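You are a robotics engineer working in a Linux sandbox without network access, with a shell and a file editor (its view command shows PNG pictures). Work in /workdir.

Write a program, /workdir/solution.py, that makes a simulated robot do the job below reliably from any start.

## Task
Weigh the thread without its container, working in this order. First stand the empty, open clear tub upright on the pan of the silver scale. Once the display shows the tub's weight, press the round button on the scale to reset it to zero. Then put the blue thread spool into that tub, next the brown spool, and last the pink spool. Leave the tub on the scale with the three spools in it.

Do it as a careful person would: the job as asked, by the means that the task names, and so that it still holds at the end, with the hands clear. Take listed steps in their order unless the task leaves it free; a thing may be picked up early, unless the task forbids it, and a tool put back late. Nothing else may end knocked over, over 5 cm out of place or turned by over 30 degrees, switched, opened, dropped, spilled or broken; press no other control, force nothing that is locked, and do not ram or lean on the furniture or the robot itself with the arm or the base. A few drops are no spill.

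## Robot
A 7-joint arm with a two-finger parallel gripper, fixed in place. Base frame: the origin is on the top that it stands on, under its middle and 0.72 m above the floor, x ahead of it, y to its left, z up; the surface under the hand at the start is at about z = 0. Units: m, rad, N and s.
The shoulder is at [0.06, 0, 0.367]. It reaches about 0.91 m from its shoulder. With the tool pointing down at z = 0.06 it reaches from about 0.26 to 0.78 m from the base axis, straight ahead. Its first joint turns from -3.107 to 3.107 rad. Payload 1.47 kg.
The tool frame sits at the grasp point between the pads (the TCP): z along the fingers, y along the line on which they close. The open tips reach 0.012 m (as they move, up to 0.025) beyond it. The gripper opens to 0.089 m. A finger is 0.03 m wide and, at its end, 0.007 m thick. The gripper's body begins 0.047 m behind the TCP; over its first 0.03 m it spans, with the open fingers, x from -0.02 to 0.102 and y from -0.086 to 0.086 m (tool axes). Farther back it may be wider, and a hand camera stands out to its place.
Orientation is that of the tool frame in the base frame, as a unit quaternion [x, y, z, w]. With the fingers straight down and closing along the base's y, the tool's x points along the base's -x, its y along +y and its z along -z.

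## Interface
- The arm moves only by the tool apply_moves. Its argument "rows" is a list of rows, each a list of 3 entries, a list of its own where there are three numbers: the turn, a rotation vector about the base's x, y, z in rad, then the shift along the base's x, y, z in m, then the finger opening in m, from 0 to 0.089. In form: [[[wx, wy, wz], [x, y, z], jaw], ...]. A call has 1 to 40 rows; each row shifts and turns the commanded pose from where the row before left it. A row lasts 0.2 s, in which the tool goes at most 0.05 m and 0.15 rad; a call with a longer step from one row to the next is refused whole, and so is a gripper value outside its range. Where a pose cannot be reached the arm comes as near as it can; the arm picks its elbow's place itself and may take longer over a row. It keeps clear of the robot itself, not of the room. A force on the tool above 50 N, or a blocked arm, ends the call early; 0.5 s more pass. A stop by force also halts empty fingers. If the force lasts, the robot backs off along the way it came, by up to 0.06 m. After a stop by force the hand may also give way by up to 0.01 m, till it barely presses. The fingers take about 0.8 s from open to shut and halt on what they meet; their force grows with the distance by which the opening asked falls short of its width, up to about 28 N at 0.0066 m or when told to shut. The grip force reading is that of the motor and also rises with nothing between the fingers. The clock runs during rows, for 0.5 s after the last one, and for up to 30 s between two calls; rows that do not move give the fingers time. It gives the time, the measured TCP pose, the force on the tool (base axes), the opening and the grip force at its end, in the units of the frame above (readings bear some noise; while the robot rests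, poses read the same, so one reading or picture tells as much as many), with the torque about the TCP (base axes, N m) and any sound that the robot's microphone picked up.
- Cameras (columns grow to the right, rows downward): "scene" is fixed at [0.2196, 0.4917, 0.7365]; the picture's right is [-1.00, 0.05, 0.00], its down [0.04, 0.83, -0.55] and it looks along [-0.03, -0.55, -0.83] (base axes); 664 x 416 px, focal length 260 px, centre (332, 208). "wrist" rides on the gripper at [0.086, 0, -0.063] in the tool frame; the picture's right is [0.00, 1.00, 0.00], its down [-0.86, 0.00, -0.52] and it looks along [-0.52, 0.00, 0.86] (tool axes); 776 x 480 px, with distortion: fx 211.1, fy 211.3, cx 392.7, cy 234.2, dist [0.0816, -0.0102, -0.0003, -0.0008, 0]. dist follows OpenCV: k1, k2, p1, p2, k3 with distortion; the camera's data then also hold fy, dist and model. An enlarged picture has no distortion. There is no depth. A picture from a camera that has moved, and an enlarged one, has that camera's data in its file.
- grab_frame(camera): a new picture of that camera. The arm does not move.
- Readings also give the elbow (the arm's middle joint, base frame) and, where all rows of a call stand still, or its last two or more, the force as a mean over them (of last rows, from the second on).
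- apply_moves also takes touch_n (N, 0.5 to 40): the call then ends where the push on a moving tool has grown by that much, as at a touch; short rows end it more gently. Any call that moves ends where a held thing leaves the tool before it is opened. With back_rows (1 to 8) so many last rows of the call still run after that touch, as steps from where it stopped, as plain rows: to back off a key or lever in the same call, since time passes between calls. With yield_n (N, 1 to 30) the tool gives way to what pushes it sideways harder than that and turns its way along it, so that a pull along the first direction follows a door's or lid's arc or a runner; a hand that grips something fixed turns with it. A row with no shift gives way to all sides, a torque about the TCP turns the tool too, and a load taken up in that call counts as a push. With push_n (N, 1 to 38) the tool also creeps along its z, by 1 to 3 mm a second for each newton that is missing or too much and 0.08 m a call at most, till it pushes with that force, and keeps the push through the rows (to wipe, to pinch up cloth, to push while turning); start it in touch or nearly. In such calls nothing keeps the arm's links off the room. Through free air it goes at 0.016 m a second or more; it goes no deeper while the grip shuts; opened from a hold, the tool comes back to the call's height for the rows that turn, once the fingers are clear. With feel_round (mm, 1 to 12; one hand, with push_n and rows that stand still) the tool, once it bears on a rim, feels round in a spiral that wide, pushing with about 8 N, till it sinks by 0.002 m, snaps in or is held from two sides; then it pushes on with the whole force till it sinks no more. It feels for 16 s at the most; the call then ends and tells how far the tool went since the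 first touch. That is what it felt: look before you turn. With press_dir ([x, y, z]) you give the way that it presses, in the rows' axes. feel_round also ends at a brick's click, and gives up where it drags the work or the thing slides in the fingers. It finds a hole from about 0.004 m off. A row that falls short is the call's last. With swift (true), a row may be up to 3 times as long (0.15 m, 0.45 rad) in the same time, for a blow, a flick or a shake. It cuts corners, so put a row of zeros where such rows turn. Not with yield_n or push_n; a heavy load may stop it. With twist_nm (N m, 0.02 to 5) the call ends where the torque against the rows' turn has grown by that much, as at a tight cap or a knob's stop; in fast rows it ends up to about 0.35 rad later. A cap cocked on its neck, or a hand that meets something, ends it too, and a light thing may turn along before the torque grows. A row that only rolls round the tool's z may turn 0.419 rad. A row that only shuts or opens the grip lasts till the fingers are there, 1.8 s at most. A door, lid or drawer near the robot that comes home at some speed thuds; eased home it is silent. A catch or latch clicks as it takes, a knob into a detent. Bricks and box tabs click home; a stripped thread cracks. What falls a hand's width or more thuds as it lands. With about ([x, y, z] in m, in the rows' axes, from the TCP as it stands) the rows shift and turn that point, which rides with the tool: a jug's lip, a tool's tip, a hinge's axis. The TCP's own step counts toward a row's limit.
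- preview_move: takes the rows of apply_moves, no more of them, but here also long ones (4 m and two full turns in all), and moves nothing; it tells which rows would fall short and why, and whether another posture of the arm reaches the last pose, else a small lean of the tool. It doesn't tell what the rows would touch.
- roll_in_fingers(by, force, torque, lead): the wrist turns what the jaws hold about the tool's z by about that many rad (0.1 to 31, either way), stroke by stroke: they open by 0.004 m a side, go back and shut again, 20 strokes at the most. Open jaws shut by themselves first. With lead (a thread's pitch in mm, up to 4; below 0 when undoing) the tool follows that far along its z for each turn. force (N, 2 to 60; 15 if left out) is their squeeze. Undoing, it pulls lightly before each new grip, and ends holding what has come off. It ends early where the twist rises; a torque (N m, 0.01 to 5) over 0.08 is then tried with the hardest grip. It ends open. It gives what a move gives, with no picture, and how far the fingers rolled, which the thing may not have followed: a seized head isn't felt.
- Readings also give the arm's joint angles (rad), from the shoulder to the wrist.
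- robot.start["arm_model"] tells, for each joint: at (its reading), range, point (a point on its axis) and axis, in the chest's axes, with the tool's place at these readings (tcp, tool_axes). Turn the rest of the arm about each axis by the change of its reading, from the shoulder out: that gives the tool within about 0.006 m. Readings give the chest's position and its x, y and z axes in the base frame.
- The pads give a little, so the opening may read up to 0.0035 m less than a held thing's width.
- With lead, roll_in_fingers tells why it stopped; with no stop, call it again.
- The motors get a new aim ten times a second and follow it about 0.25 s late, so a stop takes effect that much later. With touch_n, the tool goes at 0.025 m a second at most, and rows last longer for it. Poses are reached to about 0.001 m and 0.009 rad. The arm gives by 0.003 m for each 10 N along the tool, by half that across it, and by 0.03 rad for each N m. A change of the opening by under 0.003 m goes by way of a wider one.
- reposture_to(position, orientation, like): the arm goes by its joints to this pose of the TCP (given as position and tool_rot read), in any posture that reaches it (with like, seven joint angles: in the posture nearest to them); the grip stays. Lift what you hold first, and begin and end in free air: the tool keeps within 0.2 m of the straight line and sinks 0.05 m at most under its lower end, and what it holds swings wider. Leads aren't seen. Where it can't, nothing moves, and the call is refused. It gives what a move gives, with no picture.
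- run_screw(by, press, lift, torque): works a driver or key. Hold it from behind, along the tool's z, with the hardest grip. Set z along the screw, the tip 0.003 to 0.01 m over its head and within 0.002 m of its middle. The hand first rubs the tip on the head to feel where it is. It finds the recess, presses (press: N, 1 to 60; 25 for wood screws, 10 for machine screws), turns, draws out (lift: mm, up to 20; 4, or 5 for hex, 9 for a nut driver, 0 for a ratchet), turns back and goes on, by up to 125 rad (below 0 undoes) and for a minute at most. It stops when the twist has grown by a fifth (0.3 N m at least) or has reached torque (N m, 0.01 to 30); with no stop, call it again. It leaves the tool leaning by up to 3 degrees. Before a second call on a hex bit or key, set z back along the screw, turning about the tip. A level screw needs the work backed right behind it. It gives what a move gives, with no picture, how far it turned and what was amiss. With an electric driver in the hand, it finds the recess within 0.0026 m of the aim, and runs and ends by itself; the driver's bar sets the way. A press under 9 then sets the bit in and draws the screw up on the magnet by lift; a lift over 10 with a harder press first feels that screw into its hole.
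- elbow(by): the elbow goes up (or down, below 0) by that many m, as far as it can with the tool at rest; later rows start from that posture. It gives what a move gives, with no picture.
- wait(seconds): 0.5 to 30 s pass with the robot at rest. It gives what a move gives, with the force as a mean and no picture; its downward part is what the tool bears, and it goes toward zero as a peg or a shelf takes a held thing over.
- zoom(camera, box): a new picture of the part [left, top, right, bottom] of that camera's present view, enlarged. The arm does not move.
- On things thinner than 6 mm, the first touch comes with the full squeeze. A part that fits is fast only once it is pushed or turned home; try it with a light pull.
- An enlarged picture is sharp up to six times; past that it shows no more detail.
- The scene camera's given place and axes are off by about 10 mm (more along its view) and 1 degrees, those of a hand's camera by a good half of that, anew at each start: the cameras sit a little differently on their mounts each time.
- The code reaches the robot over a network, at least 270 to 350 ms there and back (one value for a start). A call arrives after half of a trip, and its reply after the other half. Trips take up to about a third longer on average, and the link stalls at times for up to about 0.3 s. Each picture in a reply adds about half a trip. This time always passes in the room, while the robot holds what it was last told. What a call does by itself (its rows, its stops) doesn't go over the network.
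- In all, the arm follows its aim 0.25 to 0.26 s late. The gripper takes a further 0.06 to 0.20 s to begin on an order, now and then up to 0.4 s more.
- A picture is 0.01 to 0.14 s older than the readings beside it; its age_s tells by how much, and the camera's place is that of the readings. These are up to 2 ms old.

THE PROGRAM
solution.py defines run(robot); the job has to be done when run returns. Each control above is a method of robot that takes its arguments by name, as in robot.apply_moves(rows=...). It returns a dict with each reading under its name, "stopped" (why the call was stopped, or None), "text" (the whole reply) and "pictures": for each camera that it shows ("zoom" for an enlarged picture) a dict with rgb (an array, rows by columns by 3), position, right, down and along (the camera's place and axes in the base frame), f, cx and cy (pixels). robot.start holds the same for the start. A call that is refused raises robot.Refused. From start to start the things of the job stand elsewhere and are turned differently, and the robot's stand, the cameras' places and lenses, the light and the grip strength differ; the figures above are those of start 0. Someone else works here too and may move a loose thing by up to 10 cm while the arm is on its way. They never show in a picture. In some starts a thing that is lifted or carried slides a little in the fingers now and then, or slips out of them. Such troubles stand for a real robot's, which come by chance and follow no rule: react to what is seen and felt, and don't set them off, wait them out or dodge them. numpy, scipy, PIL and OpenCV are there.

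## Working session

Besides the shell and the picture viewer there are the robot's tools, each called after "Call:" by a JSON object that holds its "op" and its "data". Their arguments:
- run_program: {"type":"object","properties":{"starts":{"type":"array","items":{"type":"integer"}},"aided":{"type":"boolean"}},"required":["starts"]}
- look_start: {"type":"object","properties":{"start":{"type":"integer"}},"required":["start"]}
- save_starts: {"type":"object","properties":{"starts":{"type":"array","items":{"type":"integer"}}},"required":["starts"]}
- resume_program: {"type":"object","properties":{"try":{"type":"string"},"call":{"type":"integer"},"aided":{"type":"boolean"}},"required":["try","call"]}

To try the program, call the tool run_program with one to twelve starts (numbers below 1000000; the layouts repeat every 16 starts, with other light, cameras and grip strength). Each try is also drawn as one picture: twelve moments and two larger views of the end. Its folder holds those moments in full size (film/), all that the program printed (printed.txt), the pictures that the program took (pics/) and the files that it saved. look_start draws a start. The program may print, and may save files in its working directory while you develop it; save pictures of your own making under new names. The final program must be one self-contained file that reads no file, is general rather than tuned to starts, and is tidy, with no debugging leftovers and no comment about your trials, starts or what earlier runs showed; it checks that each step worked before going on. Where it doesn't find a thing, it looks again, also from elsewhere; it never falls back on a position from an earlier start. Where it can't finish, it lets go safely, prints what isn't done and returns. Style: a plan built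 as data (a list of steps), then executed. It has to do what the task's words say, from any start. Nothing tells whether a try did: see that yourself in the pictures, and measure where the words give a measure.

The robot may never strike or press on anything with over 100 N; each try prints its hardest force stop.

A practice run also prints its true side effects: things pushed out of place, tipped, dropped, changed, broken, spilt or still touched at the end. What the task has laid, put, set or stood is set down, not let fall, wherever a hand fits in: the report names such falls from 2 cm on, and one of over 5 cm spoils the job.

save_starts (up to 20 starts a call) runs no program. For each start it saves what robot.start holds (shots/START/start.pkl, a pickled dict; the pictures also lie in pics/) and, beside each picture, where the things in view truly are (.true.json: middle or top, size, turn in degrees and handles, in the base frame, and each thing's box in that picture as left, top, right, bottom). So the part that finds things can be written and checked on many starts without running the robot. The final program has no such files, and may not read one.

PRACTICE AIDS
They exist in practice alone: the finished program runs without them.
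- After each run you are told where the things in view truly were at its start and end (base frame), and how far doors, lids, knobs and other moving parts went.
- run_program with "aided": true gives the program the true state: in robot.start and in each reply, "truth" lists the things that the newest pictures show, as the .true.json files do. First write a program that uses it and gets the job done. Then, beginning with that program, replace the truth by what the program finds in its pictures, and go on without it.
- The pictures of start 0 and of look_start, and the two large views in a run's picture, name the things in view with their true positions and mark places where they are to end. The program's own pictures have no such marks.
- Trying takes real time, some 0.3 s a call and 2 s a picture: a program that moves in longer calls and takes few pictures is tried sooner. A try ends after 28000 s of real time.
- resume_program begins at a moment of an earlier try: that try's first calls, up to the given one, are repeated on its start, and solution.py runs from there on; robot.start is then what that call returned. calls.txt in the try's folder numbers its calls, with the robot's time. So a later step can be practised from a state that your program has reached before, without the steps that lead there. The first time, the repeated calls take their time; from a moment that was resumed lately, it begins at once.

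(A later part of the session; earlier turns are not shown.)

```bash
TUB_CARRY, SPOOL_CARRY = 0.064, 0.074  # height of the underside of what is carried
TUB_YAWS = np.radians(np.arange(0, 180, 6))
TABLE_MIDDLE, TABLE_HALF = np.array([0.45, 0.0, 0.0]), 0.62


class Job:
    """What is known about the things on the table, and the steps that act on them."""

    def __init__(self, robot):
        self.arm = Arm(robot)
        self.scale = None
        self.things = {}      # "tub" or a colour -> the pose in which it was last seen
        self.closed_tubs = []
        self.on_table = []    # places where something was seen standing on the table
        self.overview = []
        self.surveys = 0
        self.presses = 0
        self.held = None      # name of the thing in the hand
        self.in_hand = None   # its pose in the tool frame
        self.taken_at = None  # the tool's pose when it was picked up

    # Finding things.

    def survey(self):
        """Look over the whole table, each time from other places than the time before."""
        stations = SURVEYS[self.surveys % len(SURVEYS)]
        self.surveys += 1
        views = []
        for bearing, radius, z, pitch in stations:
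            self.arm.travel(self.arm.outward(self.arm.polar(bearing, radius, z), pitch))
            views.append(self.arm.look_wide())
        self.overview = views

    def look_from_above(self, point, half, height=0.15, sides=(-0.055, 0.055)):
        """Close pictures of a place, one from each sideways offset."""
        arm = self.arm
        pitch = np.clip(1.6 * (arm.radius(point) - 0.5), 0, 0.44)
        radius = np.clip(arm.radius(point) - 0.02, 0.28, 0.70)
        views = []
        for side in sides:
            arm.travel(arm.outward(arm.polar(arm.bearing(point) + side / radius, radius, height), pitch))
            views.append(arm.look_at(point, half))
        return views

    def note(self, name, pose):
        self.things[name] = pose
        if pose.position[2] < (0.005 if name == "tub" else 0.027):
            self.on_table.append(pose.position[:2])

    def suspects(self, name):
        """Where the overview seems to show this thing, the likeliest first, with scores."""
        if name == "tub":
            seeds = search_outline(self.overview, TUB_OUTLINE, TABLE_MIDDLE, TABLE_HALF, 0.002, TUB_YAWS, 6)
            seeds += search_outline(self.overview, TUB_OUTLINE, self.scale.position, 0.2, 0.002, TUB_YAWS, 1)
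            fits = [fit_level(self.overview, TUB_OUTLINE, seed) for seed in seeds]
        else:
            fits = []
            for seed in search_thread(self.overview, name, TABLE_MIDDLE + SPOOL_HALF * UP, TABLE_HALF, 5):
                pose, thread, face = fit_spool(self.overview, name, level(seed), [0.005] * 3, [0] * 3)
                fits.append((pose, thread + face / 2))
        fits = [fit for fit in fits if fit[1] > 0.25 and 0.14 < self.arm.radius(fit[0].position) < 1.0
                and abs(self.arm.bearing(fit[0].position)) < 1.5]
        return sorted(fits, key=lambda fit: -fit[1])[:4]

    def recognise_tub(self, views, centre, half):
        """The pose of the open tub near centre; tubs with a lid are noted and passed over."""
        fits = [fit_level(views, TUB_OUTLINE, seed) for z in (0.0, SCALE_HEIGHT)
                for seed in search_outline(views, TUB_OUTLINE, at_height(centre, z), half + 0.05, 0.0015, TUB_YAWS, 3)]
        for pose, score in sorted(fits, key=lambda fit: -fit[1]):
            if score < 0.25 or any(apart(pose.position, other.position) < 0.02 for other in self.closed_tubs):
                continue
            if score < 0.85:
                leaning, better = fit_leaning(views, TUB_OUTLINE, pose)
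                if better > score + 0.12:
                    pose, score = leaning, better
            if score < 0.62:
                continue
            if fit_level(views, np.vstack([LID_OUTLINE, TUB_BODY]), pose)[1] < score - 0.11:
                return pose
            self.closed_tubs.append(pose)
        return None

    def recognise_spool(self, colour, views, centre, half):
        """The pose of this spool near centre, whether it stands, lies or leans."""
        last = self.things.get(colour)
        if last is not None and last.tilt < 0.1 and apart(last.position, centre) < half:
            pose, thread, face = fit_spool(views, colour, last, (0.003, 0.003, 0), (0, 0, 0))
            if face > 0.7 and (thread > 0.4 or self.in_tub(colour)):
                return pose
        for seed in search_thread(views, colour, at_height(centre, 0.025), half, 2):
            fits = [fit_spool(views, colour, level(seed), (0.005, 0.005, 0.01), (0, 0, 0))]
            if fits[0][1] < 0.55 or fits[0][2] < 0.7:
                for yaw in np.arange(4) * np.pi / 4:
                    lying = Pose(seed, turn(np.pi / 2 * unit(yaw)))
                    fits.append(fit_spool(views, colour, lying, (0.005, 0.005, 0.012), (0.3, 0.3, 0.3)))
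            pose, thread, face = max(fits, key=lambda fit: fit[1] + fit[2] / 2)
            if thread > 0.2 and thread + face / 2 > 0.7 and 0.008 < pose.position[2] < 0.09:
                return pose
        return None

    def inspect(self, name, point):
        """Look closely round a place, note the spools there and tell whether the thing is there."""
        half = 0.15
        views = self.look_from_above(point, half)
        found = {colour: self.recognise_spool(colour, views, point, half) for colour in THREADS}
        if name == "tub" or apart(point, self.things["tub"].position) < 0.09:
            found["tub"] = self.recognise_tub(views, point, half)
        for other, pose in found.items():
            if pose is not None:
                self.note(other, pose)
        return {other for other, pose in found.items() if pose is not None}

    def locate(self, name):
        """Find a thing afresh: where it was last seen, else wherever a survey suggests."""
        if name in self.things:
            if name in self.inspect(name, self.things[name].position):
                return self.things[name]
            self.overview = []
        if not self.overview:
            self.survey()
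        for pose, _ in self.suspects(name):
            if name in self.inspect(name, pose.position):
                return self.things[name]
        self.overview = []
        raise Setback("it is not to be seen")

    def follow(self, name, view=None):
        """Measure a thing again from where the hand is; give how far it is from its noted place."""
        last = self.things[name]
        if name == "tub":
            view = view or self.arm.look_at(last.point(0.02 * UP), 0.075)
            pose, score = fit_level([view], TUB_OUTLINE, last)
        else:
            view = view or self.arm.look_at(last.position, 0.04)
            pose, thread, face = fit_spool([view], name, last, (0.002, 0.002, 0), (0, 0, 0))
            score = max(thread, face)
        if score < 0.55 or apart(pose.position, last.position) > 0.008:
            raise Setback(f"the {name} thing is no longer where it was")
        self.things[name] = pose
        return pose.position - last.position

    def read_display(self):
        """The characters on the display; the same picture shows whether the scale has moved."""
        middle = self.scale.point((DISPLAY + BUTTON) / 2)
        for _ in range(2):
            view, = self.look_from_above(middle, 0.075, TRAVEL_HEIGHT, sides=[0.0])
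            button, match = find_button(view, self.scale)
            characters, _ = find_characters(view, button, self.scale.yaw)
            if match > 0.45 and apart(button, self.scale.point(BUTTON)) < 0.005 and len(characters) > 1:
                return characters
            self.find_scale()
            middle = self.scale.point((DISPLAY + BUTTON) / 2)
        raise Setback("the display cannot be read")

    def in_tub(self, colour):
        if colour not in self.things or "tub" not in self.things:
            return False
        local = self.things["tub"].local(self.things[colour].position)
        return box_distance(local, 0.046, 0.031, 0.01) < 0 and local[2] < TUB_HEIGHT

    def tub_on_pan(self):
        tub = self.things["tub"]
        foot = self.scale.local(tub.place(loop(0.046, 0.031, 0.01, (0, 0, 0), 32)[:, :3])) - PAN
        return tub.tilt < 0.1 and np.all(abs(foot) < (*PAN_HALF, 0.006))

    # Planning where the hand goes.

    def obstacles(self, but):
        found = [(scale_distance, self.scale), (button_distance, self.scale)]
        found += [(closed_tub_distance, pose) for pose in self.closed_tubs]
        return found + [(open_tub_distance if name == "tub" else spool_distance, pose)
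                        for name, pose in self.things.items() if name != but]

    def best_reachable(self, tools, costs):
        """The index of the cheapest pose that the arm can come down to."""
        costs = np.where(self.arm.slack(tools) > 0.002, costs, np.inf)
        for _ in range(10):
            i = np.argmin(costs)
            if not np.isfinite(costs[i]):
                break
            tool = tools.pick(i)
            if self.arm.reaches(self.arm.tool.raised_to(TRAVEL_HEIGHT), tool.raised_to(TRAVEL_HEIGHT), tool):
                return i
            costs += 0.3 * (abs(tools.axes - tool.axes).max((1, 2)) < 0.05)
            costs[i] = np.inf
        raise Setback("there is no free pose for the hand within reach")

    def pan_target(self):
        """Where the tub is to stand: the pan's middle, or a little nearer at the edge of reach."""
        middle = self.scale.point(PAN)
        if self.arm.least_pitch(middle + TUB_HEIGHT * UP) > 0:
            return middle - 0.008 * unit(self.arm.bearing(middle))
        return middle

    def tub_grasp(self):
        """A grasp across the tub's rim."""
        tub = self.things["tub"]
        least = self.arm.least_pitch(self.pan_target() + 0.03 * UP)
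        tools, costs = [], []
        for flip, lean, along, z in product((0, np.pi), (0, 0.12, 0.25, 0.4, -0.15),
                                            (0, -0.012, 0.012, -0.024, 0.024), (0.034, 0.044)):
            tool = tub @ Pose(np.array([along, 0, z]), tool_axes(flip, least + lean))
            twist = wrap(tool_angles(tool.axes)[0] - self.arm.bearing(tool.position))
            tools.append(tool)
            costs.append(0.2 * abs(twist) + 3 * abs(lean) + 20 * abs(along) + 30 * z)
        tools = batch(tools)
        free = room(*hand_spheres(tools, [WIDE_OPEN]), self.obstacles("tub"))
        return tools.pick(self.best_reachable(tools, costs + 300 * np.maximum(0.005 - free, 0)))

    def spool_grasp(self, colour):
        """A grasp of the spool, and the opening with which to come down to it."""
        spool = self.things[colour]
        tools, costs = zip(*(self.standing_grasps(spool) if spool.tilt < 0.6 else self.lying_grasps(spool)))
        tools, openings = batch(tools), (0.052, SPOOL_RELEASE)
        free = np.array([room(*hand_spheres(tools, (opening, SPOOL_GAP)), self.obstacles(colour))
                         for opening in openings])
        choice = np.argmax(np.minimum(free, 0.006) - [[0], [0.001]], axis=0)
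        free = np.choose(choice, free)
        costs = costs + 100 * np.maximum(0.006 - free, 0) + 150 * np.maximum(0.007 - self.arm.slack(tools), 0)
        best = self.best_reachable(tools, np.where(free > 0.0005, costs + 0.1 * choice, np.inf))
        return tools.pick(best), openings[choice[best]]

    def standing_grasps(self, spool):
        """Grasps of the upper flange, with their costs."""
        arm, tub = self.arm, self.things["tub"].position
        top = spool.position + (SPOOL_HALF - 0.002) * spool.axes[:, 2] * np.sign(spool.axes[2, 2])
        least = arm.least_pitch(tub + 0.031 * unit(arm.bearing(tub)) + 0.04 * UP)
        heading = arm.bearing(top)
        if spool.tilt > 0.1:
            heading += wrap(2 * (np.arctan2(spool.axes[1, 2], spool.axes[0, 2]) - heading)) / 2
        bites = ((0.0, 0.022), (0.0, 0.016), (0.004, 0.011), (0.008, 0.006))
        for twist, pitch, (side, depth) in product(np.radians([0, -30, 30, -60, 60, -90, 90]),
                                                   np.arange(least, PITCH_LIMITS[1], 0.05), bites):
            axes = tool_axes(heading + twist, pitch)
            tool = Pose(top - axes @ [side, 0, tip_reach(SPOOL_GAP) - depth], axes)
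            yield tool, (0.2 + spool.tilt) * abs(twist) + pitch + (pitch > PITCH_IN_TUB) - 60 * depth

    def lying_grasps(self, spool):
        """Grasps across a lying spool, with costs that favour those which can stand it up."""
        low, high = PITCH_LIMITS
        axis = np.arctan2(spool.axes[1, 2], spool.axes[0, 2])
        for flip, pitch, roll in product((0, np.pi), np.linspace(low, high, 12), (0, -0.2, 0.2, -0.4, 0.4)):
            axes = tool_axes(axis + flip, pitch, roll)
            along = spool.axes[:, 2] * np.cos(flip)
            corners = np.vstack(hand_parts(SPOOL_GAP)[:2]) - tip_reach(SPOOL_GAP) * UP
            depth = (SPOOL_RADIUS - 0.003 + (corners @ axes[2]).min()) / -axes[2, 2]
            twist = abs(wrap(axis + flip - self.arm.bearing(spool.position)))
            lean = np.pi / 2 - max(high - pitch, pitch - low)
            if depth < 0.001 or twist > 2.7:
                continue
            for shift in (0.012, 0.0):
                point = spool.position + shift * along * np.sign((low + high) / 2 - pitch)
                tool = Pose(point - axes[:, 2] * (tip_reach(SPOOL_GAP) - depth), axes)
                effort = 2 * lean + 0.2 * (pitch > 0) if lean < 0.3 else 2 + abs(pitch)
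                yield tool, effort + 0.15 * twist + 3 * abs(roll) - 30 * shift

    def upright_pitch(self):
        """The pitch of the hand at which the held spool stands upright."""
        x, _, z = self.in_hand.axes[:, 2]
        middle = PITCH_LIMITS.mean()
        return middle + wrap(2 * (np.arctan2(x, -z) - middle)) / 2

    def tool_to_rest(self, spot, heading, pitch):
        """The tool's pose at which the held spool rests on this spot."""
        spool = Pose(np.zeros(3), tool_axes(heading, pitch)) @ self.in_hand
        return Pose(spot + resting_height(spool) * UP - spool.position, tool_axes(heading, pitch))

    def room_in_tub(self, places):
        """The room that hand and held spool have at places (along, across, twist) in the tub."""
        spots, headings = zip(*[self.tub_spot(place) for place in places])
        tools = batch([self.tool_to_rest(*pair, self.upright_pitch()) for pair in zip(spots, headings)])
        obstacles = self.obstacles(self.held)
        skin = np.vstack([loop(*[SPOOL_RADIUS] * 3, (0, 0, z), 24)[:, :3] for z in (0.005, 0.015, 0.03)])
        return np.minimum(room(*hand_spheres(tools, (SPOOL_RELEASE, SPOOL_GAP)), obstacles),
                          room(np.array(spots)[:, None] + skin, 0.0, obstacles))

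    def tub_spot(self, place):
        """A place in the tub as a point of its floor and a heading of the hand."""
        tub = self.things["tub"]
        bearing = self.arm.bearing(tub.position)
        along, across, twist = place
        return tub.point([along, across, TUB_FLOOR]), bearing + wrap(2 * (tub.yaw - bearing)) / 2 + twist

    def choose_places(self):
        """Where the held spool enters the tub and where it ends: the ends are filled first."""
        last = sum(self.in_tub(colour) for colour in THREADS if colour != self.held) == len(THREADS) - 1
        places = np.array(list(product(np.linspace(-0.03, 0.03, 41), np.linspace(-0.012, 0.012, 9),
                                       (0, -0.4, 0.4, -np.pi / 2, np.pi / 2))))
        free = self.room_in_tub(places)
        along, across, twist = abs(places.T)
        merit = free if last else np.minimum(free, 0.005) + 0.1 * along
        best = np.argmax(merit - 0.1 * across - 0.004 * twist)
        entry = places[best]
        snug = np.r_[np.copysign(0.0305, entry[0]), entry[1:]]
        if not last and along[best] > 0.02 and self.room_in_tub([snug])[0] > 0:
            return entry, snug
        return entry, entry

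    def free_spots(self):
        """Bare places on the table, between things that were seen standing on it."""
        points = grid(TABLE_MIDDLE, 0.0, TABLE_HALF, TABLE_HALF, 0.003)
        busy, seen = 0.0, 0.0
        for view in self.table_views:
            rgb, valid = view.from_above(points)
            valid = ndimage.binary_erosion(valid, iterations=3)
            slope = ndimage.gaussian_gradient_magnitude(np.log(rgb.mean(-1) + 10), 0.7)
            busy, seen = busy + valid * (slope > 0.012), seen + valid
        bare = ndimage.distance_transform_edt(busy < 0.5 * seen) * 0.003 > 0.03
        sides = ConvexHull(self.on_table).equations
        inside = (points[..., :2] @ sides[:, :2].T + sides[:, 2]).max(-1) < -0.005
        radius = self.arm.radius(points)
        return points[::7, ::7][(bare & inside & (radius > 0.33) & (radius < 0.70))[::7, ::7]]

    # Handling things.

    def pick_up(self, name, grasp, opening, squeeze, width):
        """Come down round a thing, checking on the way that it is still there, and lift it."""
        arm = self.arm
        pose = self.things[name]
        if name == "tub":
            outline = pose.place(TUB_OUTLINE[:, :3])[:, 2]
            bottom, top, carry = outline.min(), outline.max(), TUB_CARRY
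        else:
            bottom, top = pose.position[2] + resting_height(pose) * np.array([-1, 1])
            carry = SPOOL_CARRY
        tips = grasp.place(np.vstack(hand_parts(opening)[:2]))[:, 2].min()
        arm.jaw = opening
        arm.travel(grasp.shifted((max(top, 2 * SPOOL_HALF) + 0.01 - tips) * UP))
        grasp = grasp.shifted(self.follow(name))
        arm.move(Pose(at_height(grasp.position, arm.tool.position[2]), grasp.axes))
        if arm.move(grasp, speed=SLOW, touch=2.5) and arm.tool.position[2] > grasp.position[2] + 0.003:
            raise Setback("the hand met something on its way down")
        shift = self.follow(name)
        if np.linalg.norm(shift) > 0.002:
            arm.move(grasp.shifted(shift), speed=SLOW, touch=2.5)
        arm.grip(squeeze)
        if not arm.holds() or abs(arm.gap - width) > 0.006:
            arm.release(opening)
            raise Setback("the fingers did not shut on it")
        arm.loaded = True
        self.held, self.taken_at = name, arm.tool
        self.in_hand = arm.tool.inverse() @ self.things[name]
        arm.move(arm.tool.shifted(max(carry - bottom, 0.02) * UP), speed=CARRY)

    def measure_in_hand(self):
        """See how the spool sits in the fingers now, since it may have slid."""
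        tool = self.arm.tool
        expected = tool @ self.in_hand
        view = self.arm.look_at(expected.position, 0.04)
        fits = [fit_spool([view], self.held, Pose(expected.position, turn(swing * tool.axes[:, 1]) @ expected.axes),
                          (0.005, 0.001, 0.005), (0, 0.15, 0), tool.axes) for swing in (0, -0.5, 0.5)]
        pose, thread, face = max(fits, key=lambda fit: fit[1] + fit[2] / 2)
        moved = np.linalg.norm(pose.position - expected.position) > 0.003
        turned = np.linalg.norm(np.cross(pose.axes[:, 2], expected.axes[:, 2])) > 0.08
        if thread + face / 2 > 0.6 and (moved or turned):
            self.in_hand = tool.inverse() @ pose

    def touch_down(self, goal):
        """Lower what is held until it bears; give by how much it stays above the goal."""
        arm = self.arm
        near = goal.shifted(0.004 * UP)
        if arm.tool.position[2] < near.position[2] + 0.002 or not arm.move(near, speed=SLOW, touch=2.0):
            arm.move(goal.shifted(-0.01 * UP), speed=CREEP, touch=2.0)
        return arm.tool.position[2] - goal.position[2]

    def let_go(self, opening):
        arm = self.arm
        self.things[self.held] = arm.tool @ self.in_hand
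        if self.things[self.held].tilt < 0.4:
            self.things[self.held] = level(self.things[self.held].position, self.things[self.held].yaw)
        self.held = None
        arm.release(opening)
        arm.move(arm.tool.raised_to(TRAVEL_HEIGHT), speed=0.06)

    def stand_on_table(self):
        """Set the held spool down on a bare spot, upright if the wrist allows, for a new grasp."""
        arm = self.arm
        upright = self.upright_pitch()
        pitch = np.clip(upright, *PITCH_LIMITS)
        stands = abs(pitch - upright) < 0.38
        if not stands:
            pitch = upright - np.copysign(np.pi / 2, upright)
        spots = self.free_spots()
        if not len(spots):
            raise Setback("there is no bare spot on the table")
        obstacles = self.obstacles(self.held)
        space = np.min([distance(pose.local(spots + 0.01 * UP)) for distance, pose in obstacles], axis=0)
        tools, costs = [], []
        for (spot, around), twist in product(zip(spots, space), np.radians([0, -45, 45, -90, 90])):
            tools.append(self.tool_to_rest(spot, arm.bearing(spot) + twist, pitch))
            handy = 0.1 * abs(twist) if stands else np.cos(twist) + 3 * abs(arm.radius(spot) - 0.48)
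            costs.append(apart(spot, arm.tool.position) + 15 * max(0.07 - around, 0) + handy)
        tools = batch(tools)
        free = room(*hand_spheres(tools, [0.052]), obstacles)
        costs = np.where(free > 0.002, costs + 100 * np.maximum(0.01 - free, 0), np.inf)
        goal = tools.pick(self.best_reachable(tools, costs))
        arm.travel(goal.shifted(0.02 * UP), CARRY, max(arm.tool.position[2], goal.position[2] + SPOOL_CARRY))
        self.touch_down(goal)
        self.let_go(0.052)

    def lower_into_tub(self):
        """Stand the held spool on the tub's floor; tell whether it sat in the hand well enough."""
        arm = self.arm

        def tool_at(place, height):
            pitch = np.clip(self.upright_pitch(), -PITCH_IN_TUB, PITCH_IN_TUB)
            spot, heading = self.tub_spot(place)
            least = arm.least_pitch(self.tool_to_rest(spot, heading, pitch).position)
            if least > 0:
                pitch = max(pitch, least - 0.03)
            return self.tool_to_rest(spot + height * UP, heading, pitch)

        tub = self.things["tub"]
        side = np.copysign(0.07, tub.local(arm.tool.position)[1])
        over = SPOOL_CARRY - tub.position[2] - TUB_FLOOR
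        arm.move(tool_at((0, side, 0), over), speed=CARRY)
        self.follow("tub")
        self.measure_in_hand()
        if abs(self.upright_pitch()) > PITCH_IN_TUB + 0.15:
            return False
        entry, end = self.choose_places()
        arm.move(tool_at(entry, over), speed=CARRY)
        blocked = arm.move(tool_at(entry, 0.005), speed=0.02, touch=2.0)
        self.measure_in_hand()
        if blocked and arm.tool.position[2] > tool_at(entry, 0.008).position[2]:
            raise Setback("the spool met something above the tub's floor")
        arm.move(tool_at(end, 0.004), speed=SLOW, touch=3.0)
        self.touch_down(tool_at(end, 0.0))
        self.let_go(SPOOL_RELEASE)
        return True

    def recover(self):
        """After a setback: put back what is still held, and rise clear with open fingers."""
        arm = self.arm
        if self.held and arm.holds():
            try:
                arm.travel(self.taken_at.shifted(0.025 * UP), CARRY)
                self.touch_down(self.taken_at)
            except Setback:
                if arm.holds():
                    arm.move(Pose(at_height(arm.tool.position, 0.02), arm.tool.axes), speed=SLOW, touch=2.0)
            self.let_go(arm.gap + 0.014)
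        elif self.held:
            self.things[self.held] = level(at_height(arm.tool.position, SPOOL_HALF))
            self.held = None
            arm.loaded = False
        arm.move(arm.tool.raised_to(TRAVEL_HEIGHT), speed=CARRY)
        arm.release(WIDE_OPEN)

    # The steps of the plan. Each raises a Setback unless it sees that it has worked.

    def find_scale(self):
        """Find the scale by its outline and button, and calibrate the camera on its panel."""
        self.survey()
        yaws = np.radians(np.arange(0, 360, 4))
        seeds = search_outline(self.overview, SCALE_OUTLINE, TABLE_MIDDLE + SCALE_HEIGHT * UP, TABLE_HALF, 0.003, yaws, 5)
        fits = sorted((fit_level(self.overview, SCALE_OUTLINE, seed) for seed in seeds), key=lambda fit: -fit[1])
        for rough, score in fits[:3]:
            if score < 0.7 * fits[0][1] or abs(self.arm.bearing(rough.position)) > 1.5:
                continue
            nearer = rough.position - 0.02 * unit(self.arm.bearing(rough.position))
            view, = self.look_from_above(nearer, 0.17, 0.2, sides=[0.0])
            for scale in (rough, level(rough.position, rough.yaw + np.pi)):
                button, match = find_button(view, scale)
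                if match > 0.5 and len(find_characters(view, button, scale.yaw)[0]) > 1:
                    return self.calibrate(scale.shifted(button - scale.point(BUTTON)), view)
        raise Setback("it is not to be seen")

    def calibrate(self, scale, first):
        arm = self.arm
        middle = scale.point((DISPLAY + BUTTON) / 2)
        views = [first]
        for twist, along, across, z in CALIBRATION_VIEWS:
            place = middle + turn((arm.bearing(middle) + twist) * UP) @ [along, across, 0]
            place = arm.polar(arm.bearing(place), np.clip(arm.radius(place), 0.3, 0.68), z)
            arm.travel(arm.outward(place, 0.0 if twist else 0.15, twist))
            views.append(arm.look_at(middle, 0.08))
        sightings = []
        for view in views:
            button, match = find_button(view, scale)
            characters, points = find_characters(view, button, scale.yaw)
            if match > 0.45 and len(characters) > 1 and view.sample(view.valid, points).all():
                sightings.append((view, [button, points[characters[0]].mean(0), points[characters[-1]].mean(0)]))
        if len(sightings) < 3:
            raise Setback("its panel shows in too few pictures")
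        mount, misfit = solve_mount(*zip(*sightings))
        if misfit > 2.0:
            raise Setback("the pictures of its panel disagree")
        arm.mount = mount
        for view in views + self.overview:
            view.remount(mount)
        scale = scale.shifted(find_button(sightings[-1][0], scale)[0] - scale.point(BUTTON))
        self.scale, _ = fit_level(views, SCALE_OUTLINE, scale)
        self.on_table += list(self.scale.place(SCALE_OUTLINE[:, :3])[:, :2])
        self.table_views = self.overview
        for colour in THREADS:
            for pose, score in self.suspects(colour)[:1]:
                if score > 0.6 and colour not in self.things:
                    self.note(colour, level(at_height(pose.position, SPOOL_HALF)))

    def stand_tub(self):
        arm = self.arm
        self.locate("tub")
        self.pick_up("tub", self.tub_grasp(), WIDE_OPEN, TUB_SQUEEZE, 0.077)
        spot = self.pan_target()
        flip = 0.0 if self.in_hand.axes[0, 0] > 0 else np.pi
        goal = level(spot, arm.bearing(spot) + flip) @ self.in_hand.inverse()
        arm.travel(goal.shifted(0.02 * UP), CARRY, arm.tool.position[2])
        self.touch_down(goal)
        self.let_go(WIDE_OPEN)
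        self.locate("tub")
        if not self.tub_on_pan():
            raise Setback("the tub does not stand on the pan")

    def await_weight(self):
        """Wait until the display shows the same weight, other than zero, twice running."""
        before = None
        for _ in range(5):
            characters = self.read_display()
            ink = np.any(characters, axis=0)
            steady = before is not None and (ink & before).sum() > 0.75 * (ink | before).sum()
            if steady and not shows_zero(characters):
                return
            before = ink
            self.arm.wait(0.8)
        raise Setback("the display shows no steady weight")

    def tare(self):
        arm = self.arm
        if self.presses and shows_zero(self.read_display()):
            return
        button = self.scale.point(BUTTON)
        pitch = arm.least_pitch(button + 0.02 * UP)
        axes = arm.outward(button, pitch).axes
        lowest = [-0.01 if pitch > 0.04 else 0.0, 0.0, tip_reach(0.0)]
        touching = Pose(button - axes @ lowest, axes)
        arm.grip(0.0)
        arm.travel(touching.shifted(0.008 * UP))
        arm.move(touching.shifted(-0.007 * UP), speed=CREEP, touch=5.0 + min(self.presses, 3) * 2)
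        self.presses += 1
        arm.move(arm.tool.raised_to(TRAVEL_HEIGHT))
        arm.grip(WIDE_OPEN)
        if not shows_zero(self.read_display()):
            raise Setback("the display does not show zero")

    def keep_tub_on_pan(self):
        self.locate("tub")
        if not self.tub_on_pan():
            self.read_display()
        if not self.tub_on_pan():
            self.stand_tub()

    def add_spool(self, colour):
        """Put a spool into the tub, by way of the table if it lies or needs a slanted grasp."""
        for _ in range(4):
            self.locate(colour)
            try:
                grasp, opening = self.spool_grasp(colour)
            except Setback:
                if self.in_tub(colour):
                    return
                raise
            self.pick_up(colour, grasp, opening, SPOOL_SQUEEZE, SPOOL_GAP)
            if abs(self.upright_pitch()) <= PITCH_IN_TUB + 0.02 and self.lower_into_tub():
                if colour in self.inspect(colour, self.things["tub"].position) and self.in_tub(colour):
                    return
                raise Setback("the spool is not seen in the tub")
            self.measure_in_hand()
            self.stand_on_table()
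            self.arm.release(WIDE_OPEN)
            if self.arm.twisted():
                self.arm.untwist()
        raise Setback("the spool would not stand upright")

    def check_result(self):
        """See the tub on the pan with all spools in it, and a weight on the display."""
        seen = self.inspect("tub", self.things["tub"].position)
        if "tub" not in seen or not self.tub_on_pan():
            raise Setback("the tub is not on the pan")
        for colour in THREADS:
            if colour not in seen:
                self.locate(colour)
            if not self.in_tub(colour):
                self.add_spool(colour)
        if shows_zero(self.read_display()):
            raise Setback("the display shows no weight")

    def attempt(self, step):
        """Carry out a step, trying again after setbacks; tell whether it got done."""
        for attempt in range(step.attempts):
            try:
                if attempt:
                    self.recover()
                if self.arm.twisted() or attempt > 1:
                    self.arm.untwist()
                if attempt and step.needs_tub:
                    self.keep_tub_on_pan()
                step.action(self, *step.arguments)
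                return True
            except (Setback, self.arm.robot.Refused) as setback:
                print(f"{step.name}: {setback}")
        return False

    def withdraw(self):
        try:
            self.recover()
            self.arm.move(self.arm.tool.raised_to(0.22))
        except (Setback, self.arm.robot.Refused) as setback:
            print(f"withdraw the hand: {setback}")


class Step(NamedTuple):
    name: str
    action: object
    arguments: tuple = ()
    attempts: int = 3
    needs_tub: bool = True


PLAN = [
    Step("find the scale", Job.find_scale, attempts=4, needs_tub=False),
    Step("stand the tub on the pan", Job.stand_tub, attempts=7, needs_tub=False),
    Step("wait for the tub's weight", Job.await_weight),
    Step("reset the scale to zero", Job.tare, attempts=4),
    Step("put the blue spool into the tub", Job.add_spool, ("blue",), attempts=8),
    Step("put the brown spool into the tub", Job.add_spool, ("brown",), attempts=8),
    Step("put the pink spool into the tub", Job.add_spool, ("pink",), attempts=8),
    Step("check the result", Job.check_result, attempts=2),
]


def run(robot):
    job = Job(robot)
    for index, step in enumerate(PLAN):
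        if not job.attempt(step):
            print("Not done:", "; ".join(left.name for left in PLAN[index:]))
            break
    job.withdraw()
EOF
cat > dev/wrap.py <<'EOF'


# ---- development logging
import pickle as _pk, time as _tm, traceback as _tb, builtins as _bi
np.set_printoptions(precision=4, suppress=True, linewidth=200)
_OUT = open('out.txt', 'w'); _LOG = []; _T = {'truth': []}
def _w(*a): _OUT.write(' '.join(str(x) for x in a) + '\n'); _OUT.flush()
def print(*a): _w('PRINT', *a)
def _s(x):
    if isinstance(x, Pose): return f'<{x.position} y{np.degrees(x.yaw):.0f} t{np.degrees(x.tilt):.0f}>' if x.position.ndim == 1 else '<batch>'
    if isinstance(x, (tuple, list)): return '(' + ', '.join(_s(i) for i in x[:5]) + ')'
    if isinstance(x, np.ndarray): return str(x) if x.size < 8 else f'arr{x.shape}'
    if isinstance(x, (float, np.floating)): return f'{x:.3f}'
    if isinstance(x, View): return f'V{getattr(x, "idx", "")}'
    return '' if isinstance(x, (Job, Arm)) else str(x)[:80]
def _err(p, tub):
    c = [t for t in _T['truth'] if t['name'] == ('sorting tub' if tub else 'thread spool')]
    if not c or p is None: return ''
    q = p.point(0.02 * UP) if tub else p.position
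    t = min(c, key=lambda t: np.linalg.norm(q - t['centre']))
    return f"ERR {((q - t['centre']) * 1000).round(1)} tilt {t['tilt']}"
def _trace(owner, name, extra=None):
    f = owner[name] if isinstance(owner, dict) else getattr(owner, name)
    def g(*a, **k):
        t0 = _tm.process_time()
        try: r = f(*a, **k)
        except Setback as e: _w(' !', name, e); raise
        _w(' #', name, _s([x for x in a if not isinstance(x, (Job, Arm))][:3]), '->', _s(r), extra(a, r) if extra else '', f'{_tm.process_time() - t0:.1f}s'); return r
    if isinstance(owner, dict): owner[name] = g
    else: setattr(owner, name, g)
for _n in ('fit_level', 'fit_leaning', 'fit_spool', 'find_button', 'solve_mount', 'shows_zero'): _trace(globals(), _n)
for _n in ('suspects', 'choose_places', 'touch_down', 'spool_grasp', 'tub_grasp', 'free_spots', 'stand_on_table', 'attempt', 'inspect'): _trace(Job, _n)
_trace(Job, 'recognise_tub', lambda a, r: _err(r, True)); _trace(Job, 'recognise_spool', lambda a, r: _err(r, False))
_trace(Job, 'follow', lambda a, r: _err(a[0].things[a[1]], a[1] == 'tub'))
_trace(Job, 'measure_in_hand', lambda a, r: _s(a[0].in_hand) + _err(a[0].arm.tool @ a[0].in_hand, False))
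_view = Arm.view
def _v(self, picture):
    v = _view(self, picture); v.idx = len(_LOG)
    _LOG.append(dict(tag='/'.join(f.name for f in _tb.extract_stack()[-6:-1] if f.name != 'g'), pic=dict(picture, rgb=cv2.imencode('.png', picture['rgb'])[1]), truth=_T['truth'], pose=tuple(self.tool), gap=self.gap, mount=self.mount))
    return v
Arm.view = _v
class _Robot:
    def __init__(self, r): self.r = r; self.start = r.start; self.Refused = r.Refused
    def __getattr__(self, n):
        def f(**k):
            r = getattr(self.r, n)(**k)
            if r.get('pictures') and 'truth' in r: _T['truth'] = r['truth']
            if 'position' in r: _w(n[:5], r['t'], len(k.get('rows', [])), k.get('touch_n', ''), r['position'], np.degrees(tool_angles(Rotation.from_quat(r['tool_rot']).as_matrix())).round(), r['finger_gap'], r['grasp_force'], np.round(r['joint angles'], 1), (r['stopped'] or '')[:50], [(a, r[a]) for a in r if a not in self.start and a != 'truth' and not a.startswith(('joints allow', 'stopped', 'mean f'))] or '')
            elif n == 'preview_move': _w('preview', r['text'][:200])
            return r
        return f
_run = run
def run(robot):
    try: _run(_Robot(robot))
    finally: _pk.dump(_LOG, open('log.pkl', 'wb'))
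EOF
cat > dev/build.sh <<'EOF'
#!/bin/bash
cd /workdir
cat dev/p1.py dev/p2.py > dev/sol.py
if [ "$1" = final ]; then cp dev/sol.py solution.py; else cat dev/sol.py dev/wrap.py $1 > solution.py; fi
python3 -m py_compile solution.py
EOF
chmod +x dev/build.sh; dev/build.sh; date; df -h /workdir | tail -1; du -sh runs
```

```text
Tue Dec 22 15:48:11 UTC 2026
/dev/vda        252G  1.7G   80G   3% /
322M	runs
```

Call:
{"op": "run_program", "data": {"starts": [13,7], "aided": true}}

```text
start 13: the program ran to its end; ended at 650 s after 350 calls; force stops 0; side effects: none; picture: runs/005_start13/film.png
truly, at the start (base frame, m): sorting tub middle [0.332, -0.141, 0.02], turned 14.0 degrees; scale pan top [0.333, 0.245, 0.018], turned 48.0 degrees; scale tare button middle [0.447, 0.217, 0.019], slid to -0.0 (shut 0.0, open 0.002); thread spool middle [0.516, 0.153, 0.022], turned 6.0 degrees; thread spool middle [0.605, 0.247, 0.022], turned -38.0 degrees; thread spool middle [0.448, 0.058, 0.022], turned 14.0 degrees; shirt button tub lid middle [0.255, 0.085, 0.039], turned 53.0 degrees; sorting tub lid middle [0.205, -0.028, 0.004], turned 129.0 degrees; shirt button tub middle [0.255, 0.085, 0.02], turned 53.0 degrees
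truly, at the end (base frame, m): sorting tub middle [0.335, 0.245, 0.038], turned 132.0 degrees; scale pan top [0.333, 0.245, 0.018], turned 48.0 degrees; scale tare button middle [0.447, 0.217, 0.019], slid to -0.0 (shut 0.0, open 0.002); thread spool middle [0.311, 0.225, 0.042], turned 40.0 degrees; thread spool middle [0.577, 0.248, 0.014], turned -69.0 degrees; thread spool middle [0.448, 0.058, 0.022], turned 14.0 degrees; yellow lid middle [0.495, 0.424, 0.004], turned 49.0 degrees; scale middle [0.347, 0.233, 0.009], turned 48.0 degrees; shirt button tub lid middle [0.255, 0.085, 0.039], turned 53.0 degrees; 11 mm shirt button middle [0.276, 0.083, 0.004], turned 94.0 degrees; shirt button tub middle [0.255, 0.085, 0.02], turned 53.0 degrees; 11 mm shirt button middle [0.265, 0.073, 0.004], turned 127.0 degrees; 11 mm shirt button middle [0.258, 0.062, 0.004], turned 49.0 degrees
truly, parts that move: scale tare button slides from 0 (shut) to 2 (open) mm: -0 at the start, -0 to 1.5 on the way, -0 at the end

start 7: the program ran to its end; ended at 617 s after 343 calls; force stops 0; side effects: none; picture: runs/005_start7/film.png
truly, at the start (base frame, m): sorting tub middle [0.309, 0.084, 0.02], turned -55.0 degrees; scale pan top [0.709, 0.338, 0.018], turned 3.0 degrees; scale tare button middle [0.769, 0.237, 0.019], slid to -0.0 (shut 0.0, open 0.002); thread spool middle [0.82, 0.134, 0.022], turned -73.0 degrees; thread spool middle [0.896, 0.076, 0.022], turned -166.0 degrees; thread spool middle [0.634, 0.037, 0.022], turned 57.0 degrees
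truly, at the end (base frame, m): sorting tub middle [0.701, 0.335, 0.038], turned -63.0 degrees; scale pan top [0.709, 0.338, 0.018], turned 3.0 degrees; scale tare button middle [0.769, 0.237, 0.019], slid to -0.0 (shut 0.0, open 0.002); thread spool middle [0.675, 0.322, 0.042], turned -54.0 degrees; thread spool middle [0.753, 0.075, 0.022], turned -165.0 degrees; thread spool middle [0.634, 0.037, 0.022], turned 57.0 degrees; scale middle [0.71, 0.32, 0.009], turned 3.0 degrees; shirt button tub lid middle [0.54, 0.28, 0.039], turned 8.0 degrees; shirt button tub middle [0.54, 0.28, 0.02], turned 8.0 degrees; 11 mm shirt button middle [0.554, 0.297, 0.004], turned 90.0 degrees; 11 mm shirt button middle [0.539, 0.298, 0.004], turned 58.0 degrees; yellow lid middle [0.95, 0.35, 0.004], turned 4.0 degrees; sorting tub lid middle [0.425, 0.235, 0.004], turned 84.0 degrees
truly, parts that move: scale tare button slides from 0 (shut) to 2 (open) mm: -0 at the start, -0 to 1.3 on the way, -0 at the end; top second notions cabinet drawer slides from 0 (shut) to 125 (open) mm: 0 at the start, 0 to 0 on the way, 0 at the end; top left notions cabinet drawer slides from 0 (shut) to 125 (open) mm: 0 at the start, 0 to 0 on the way, 0 at the end
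```

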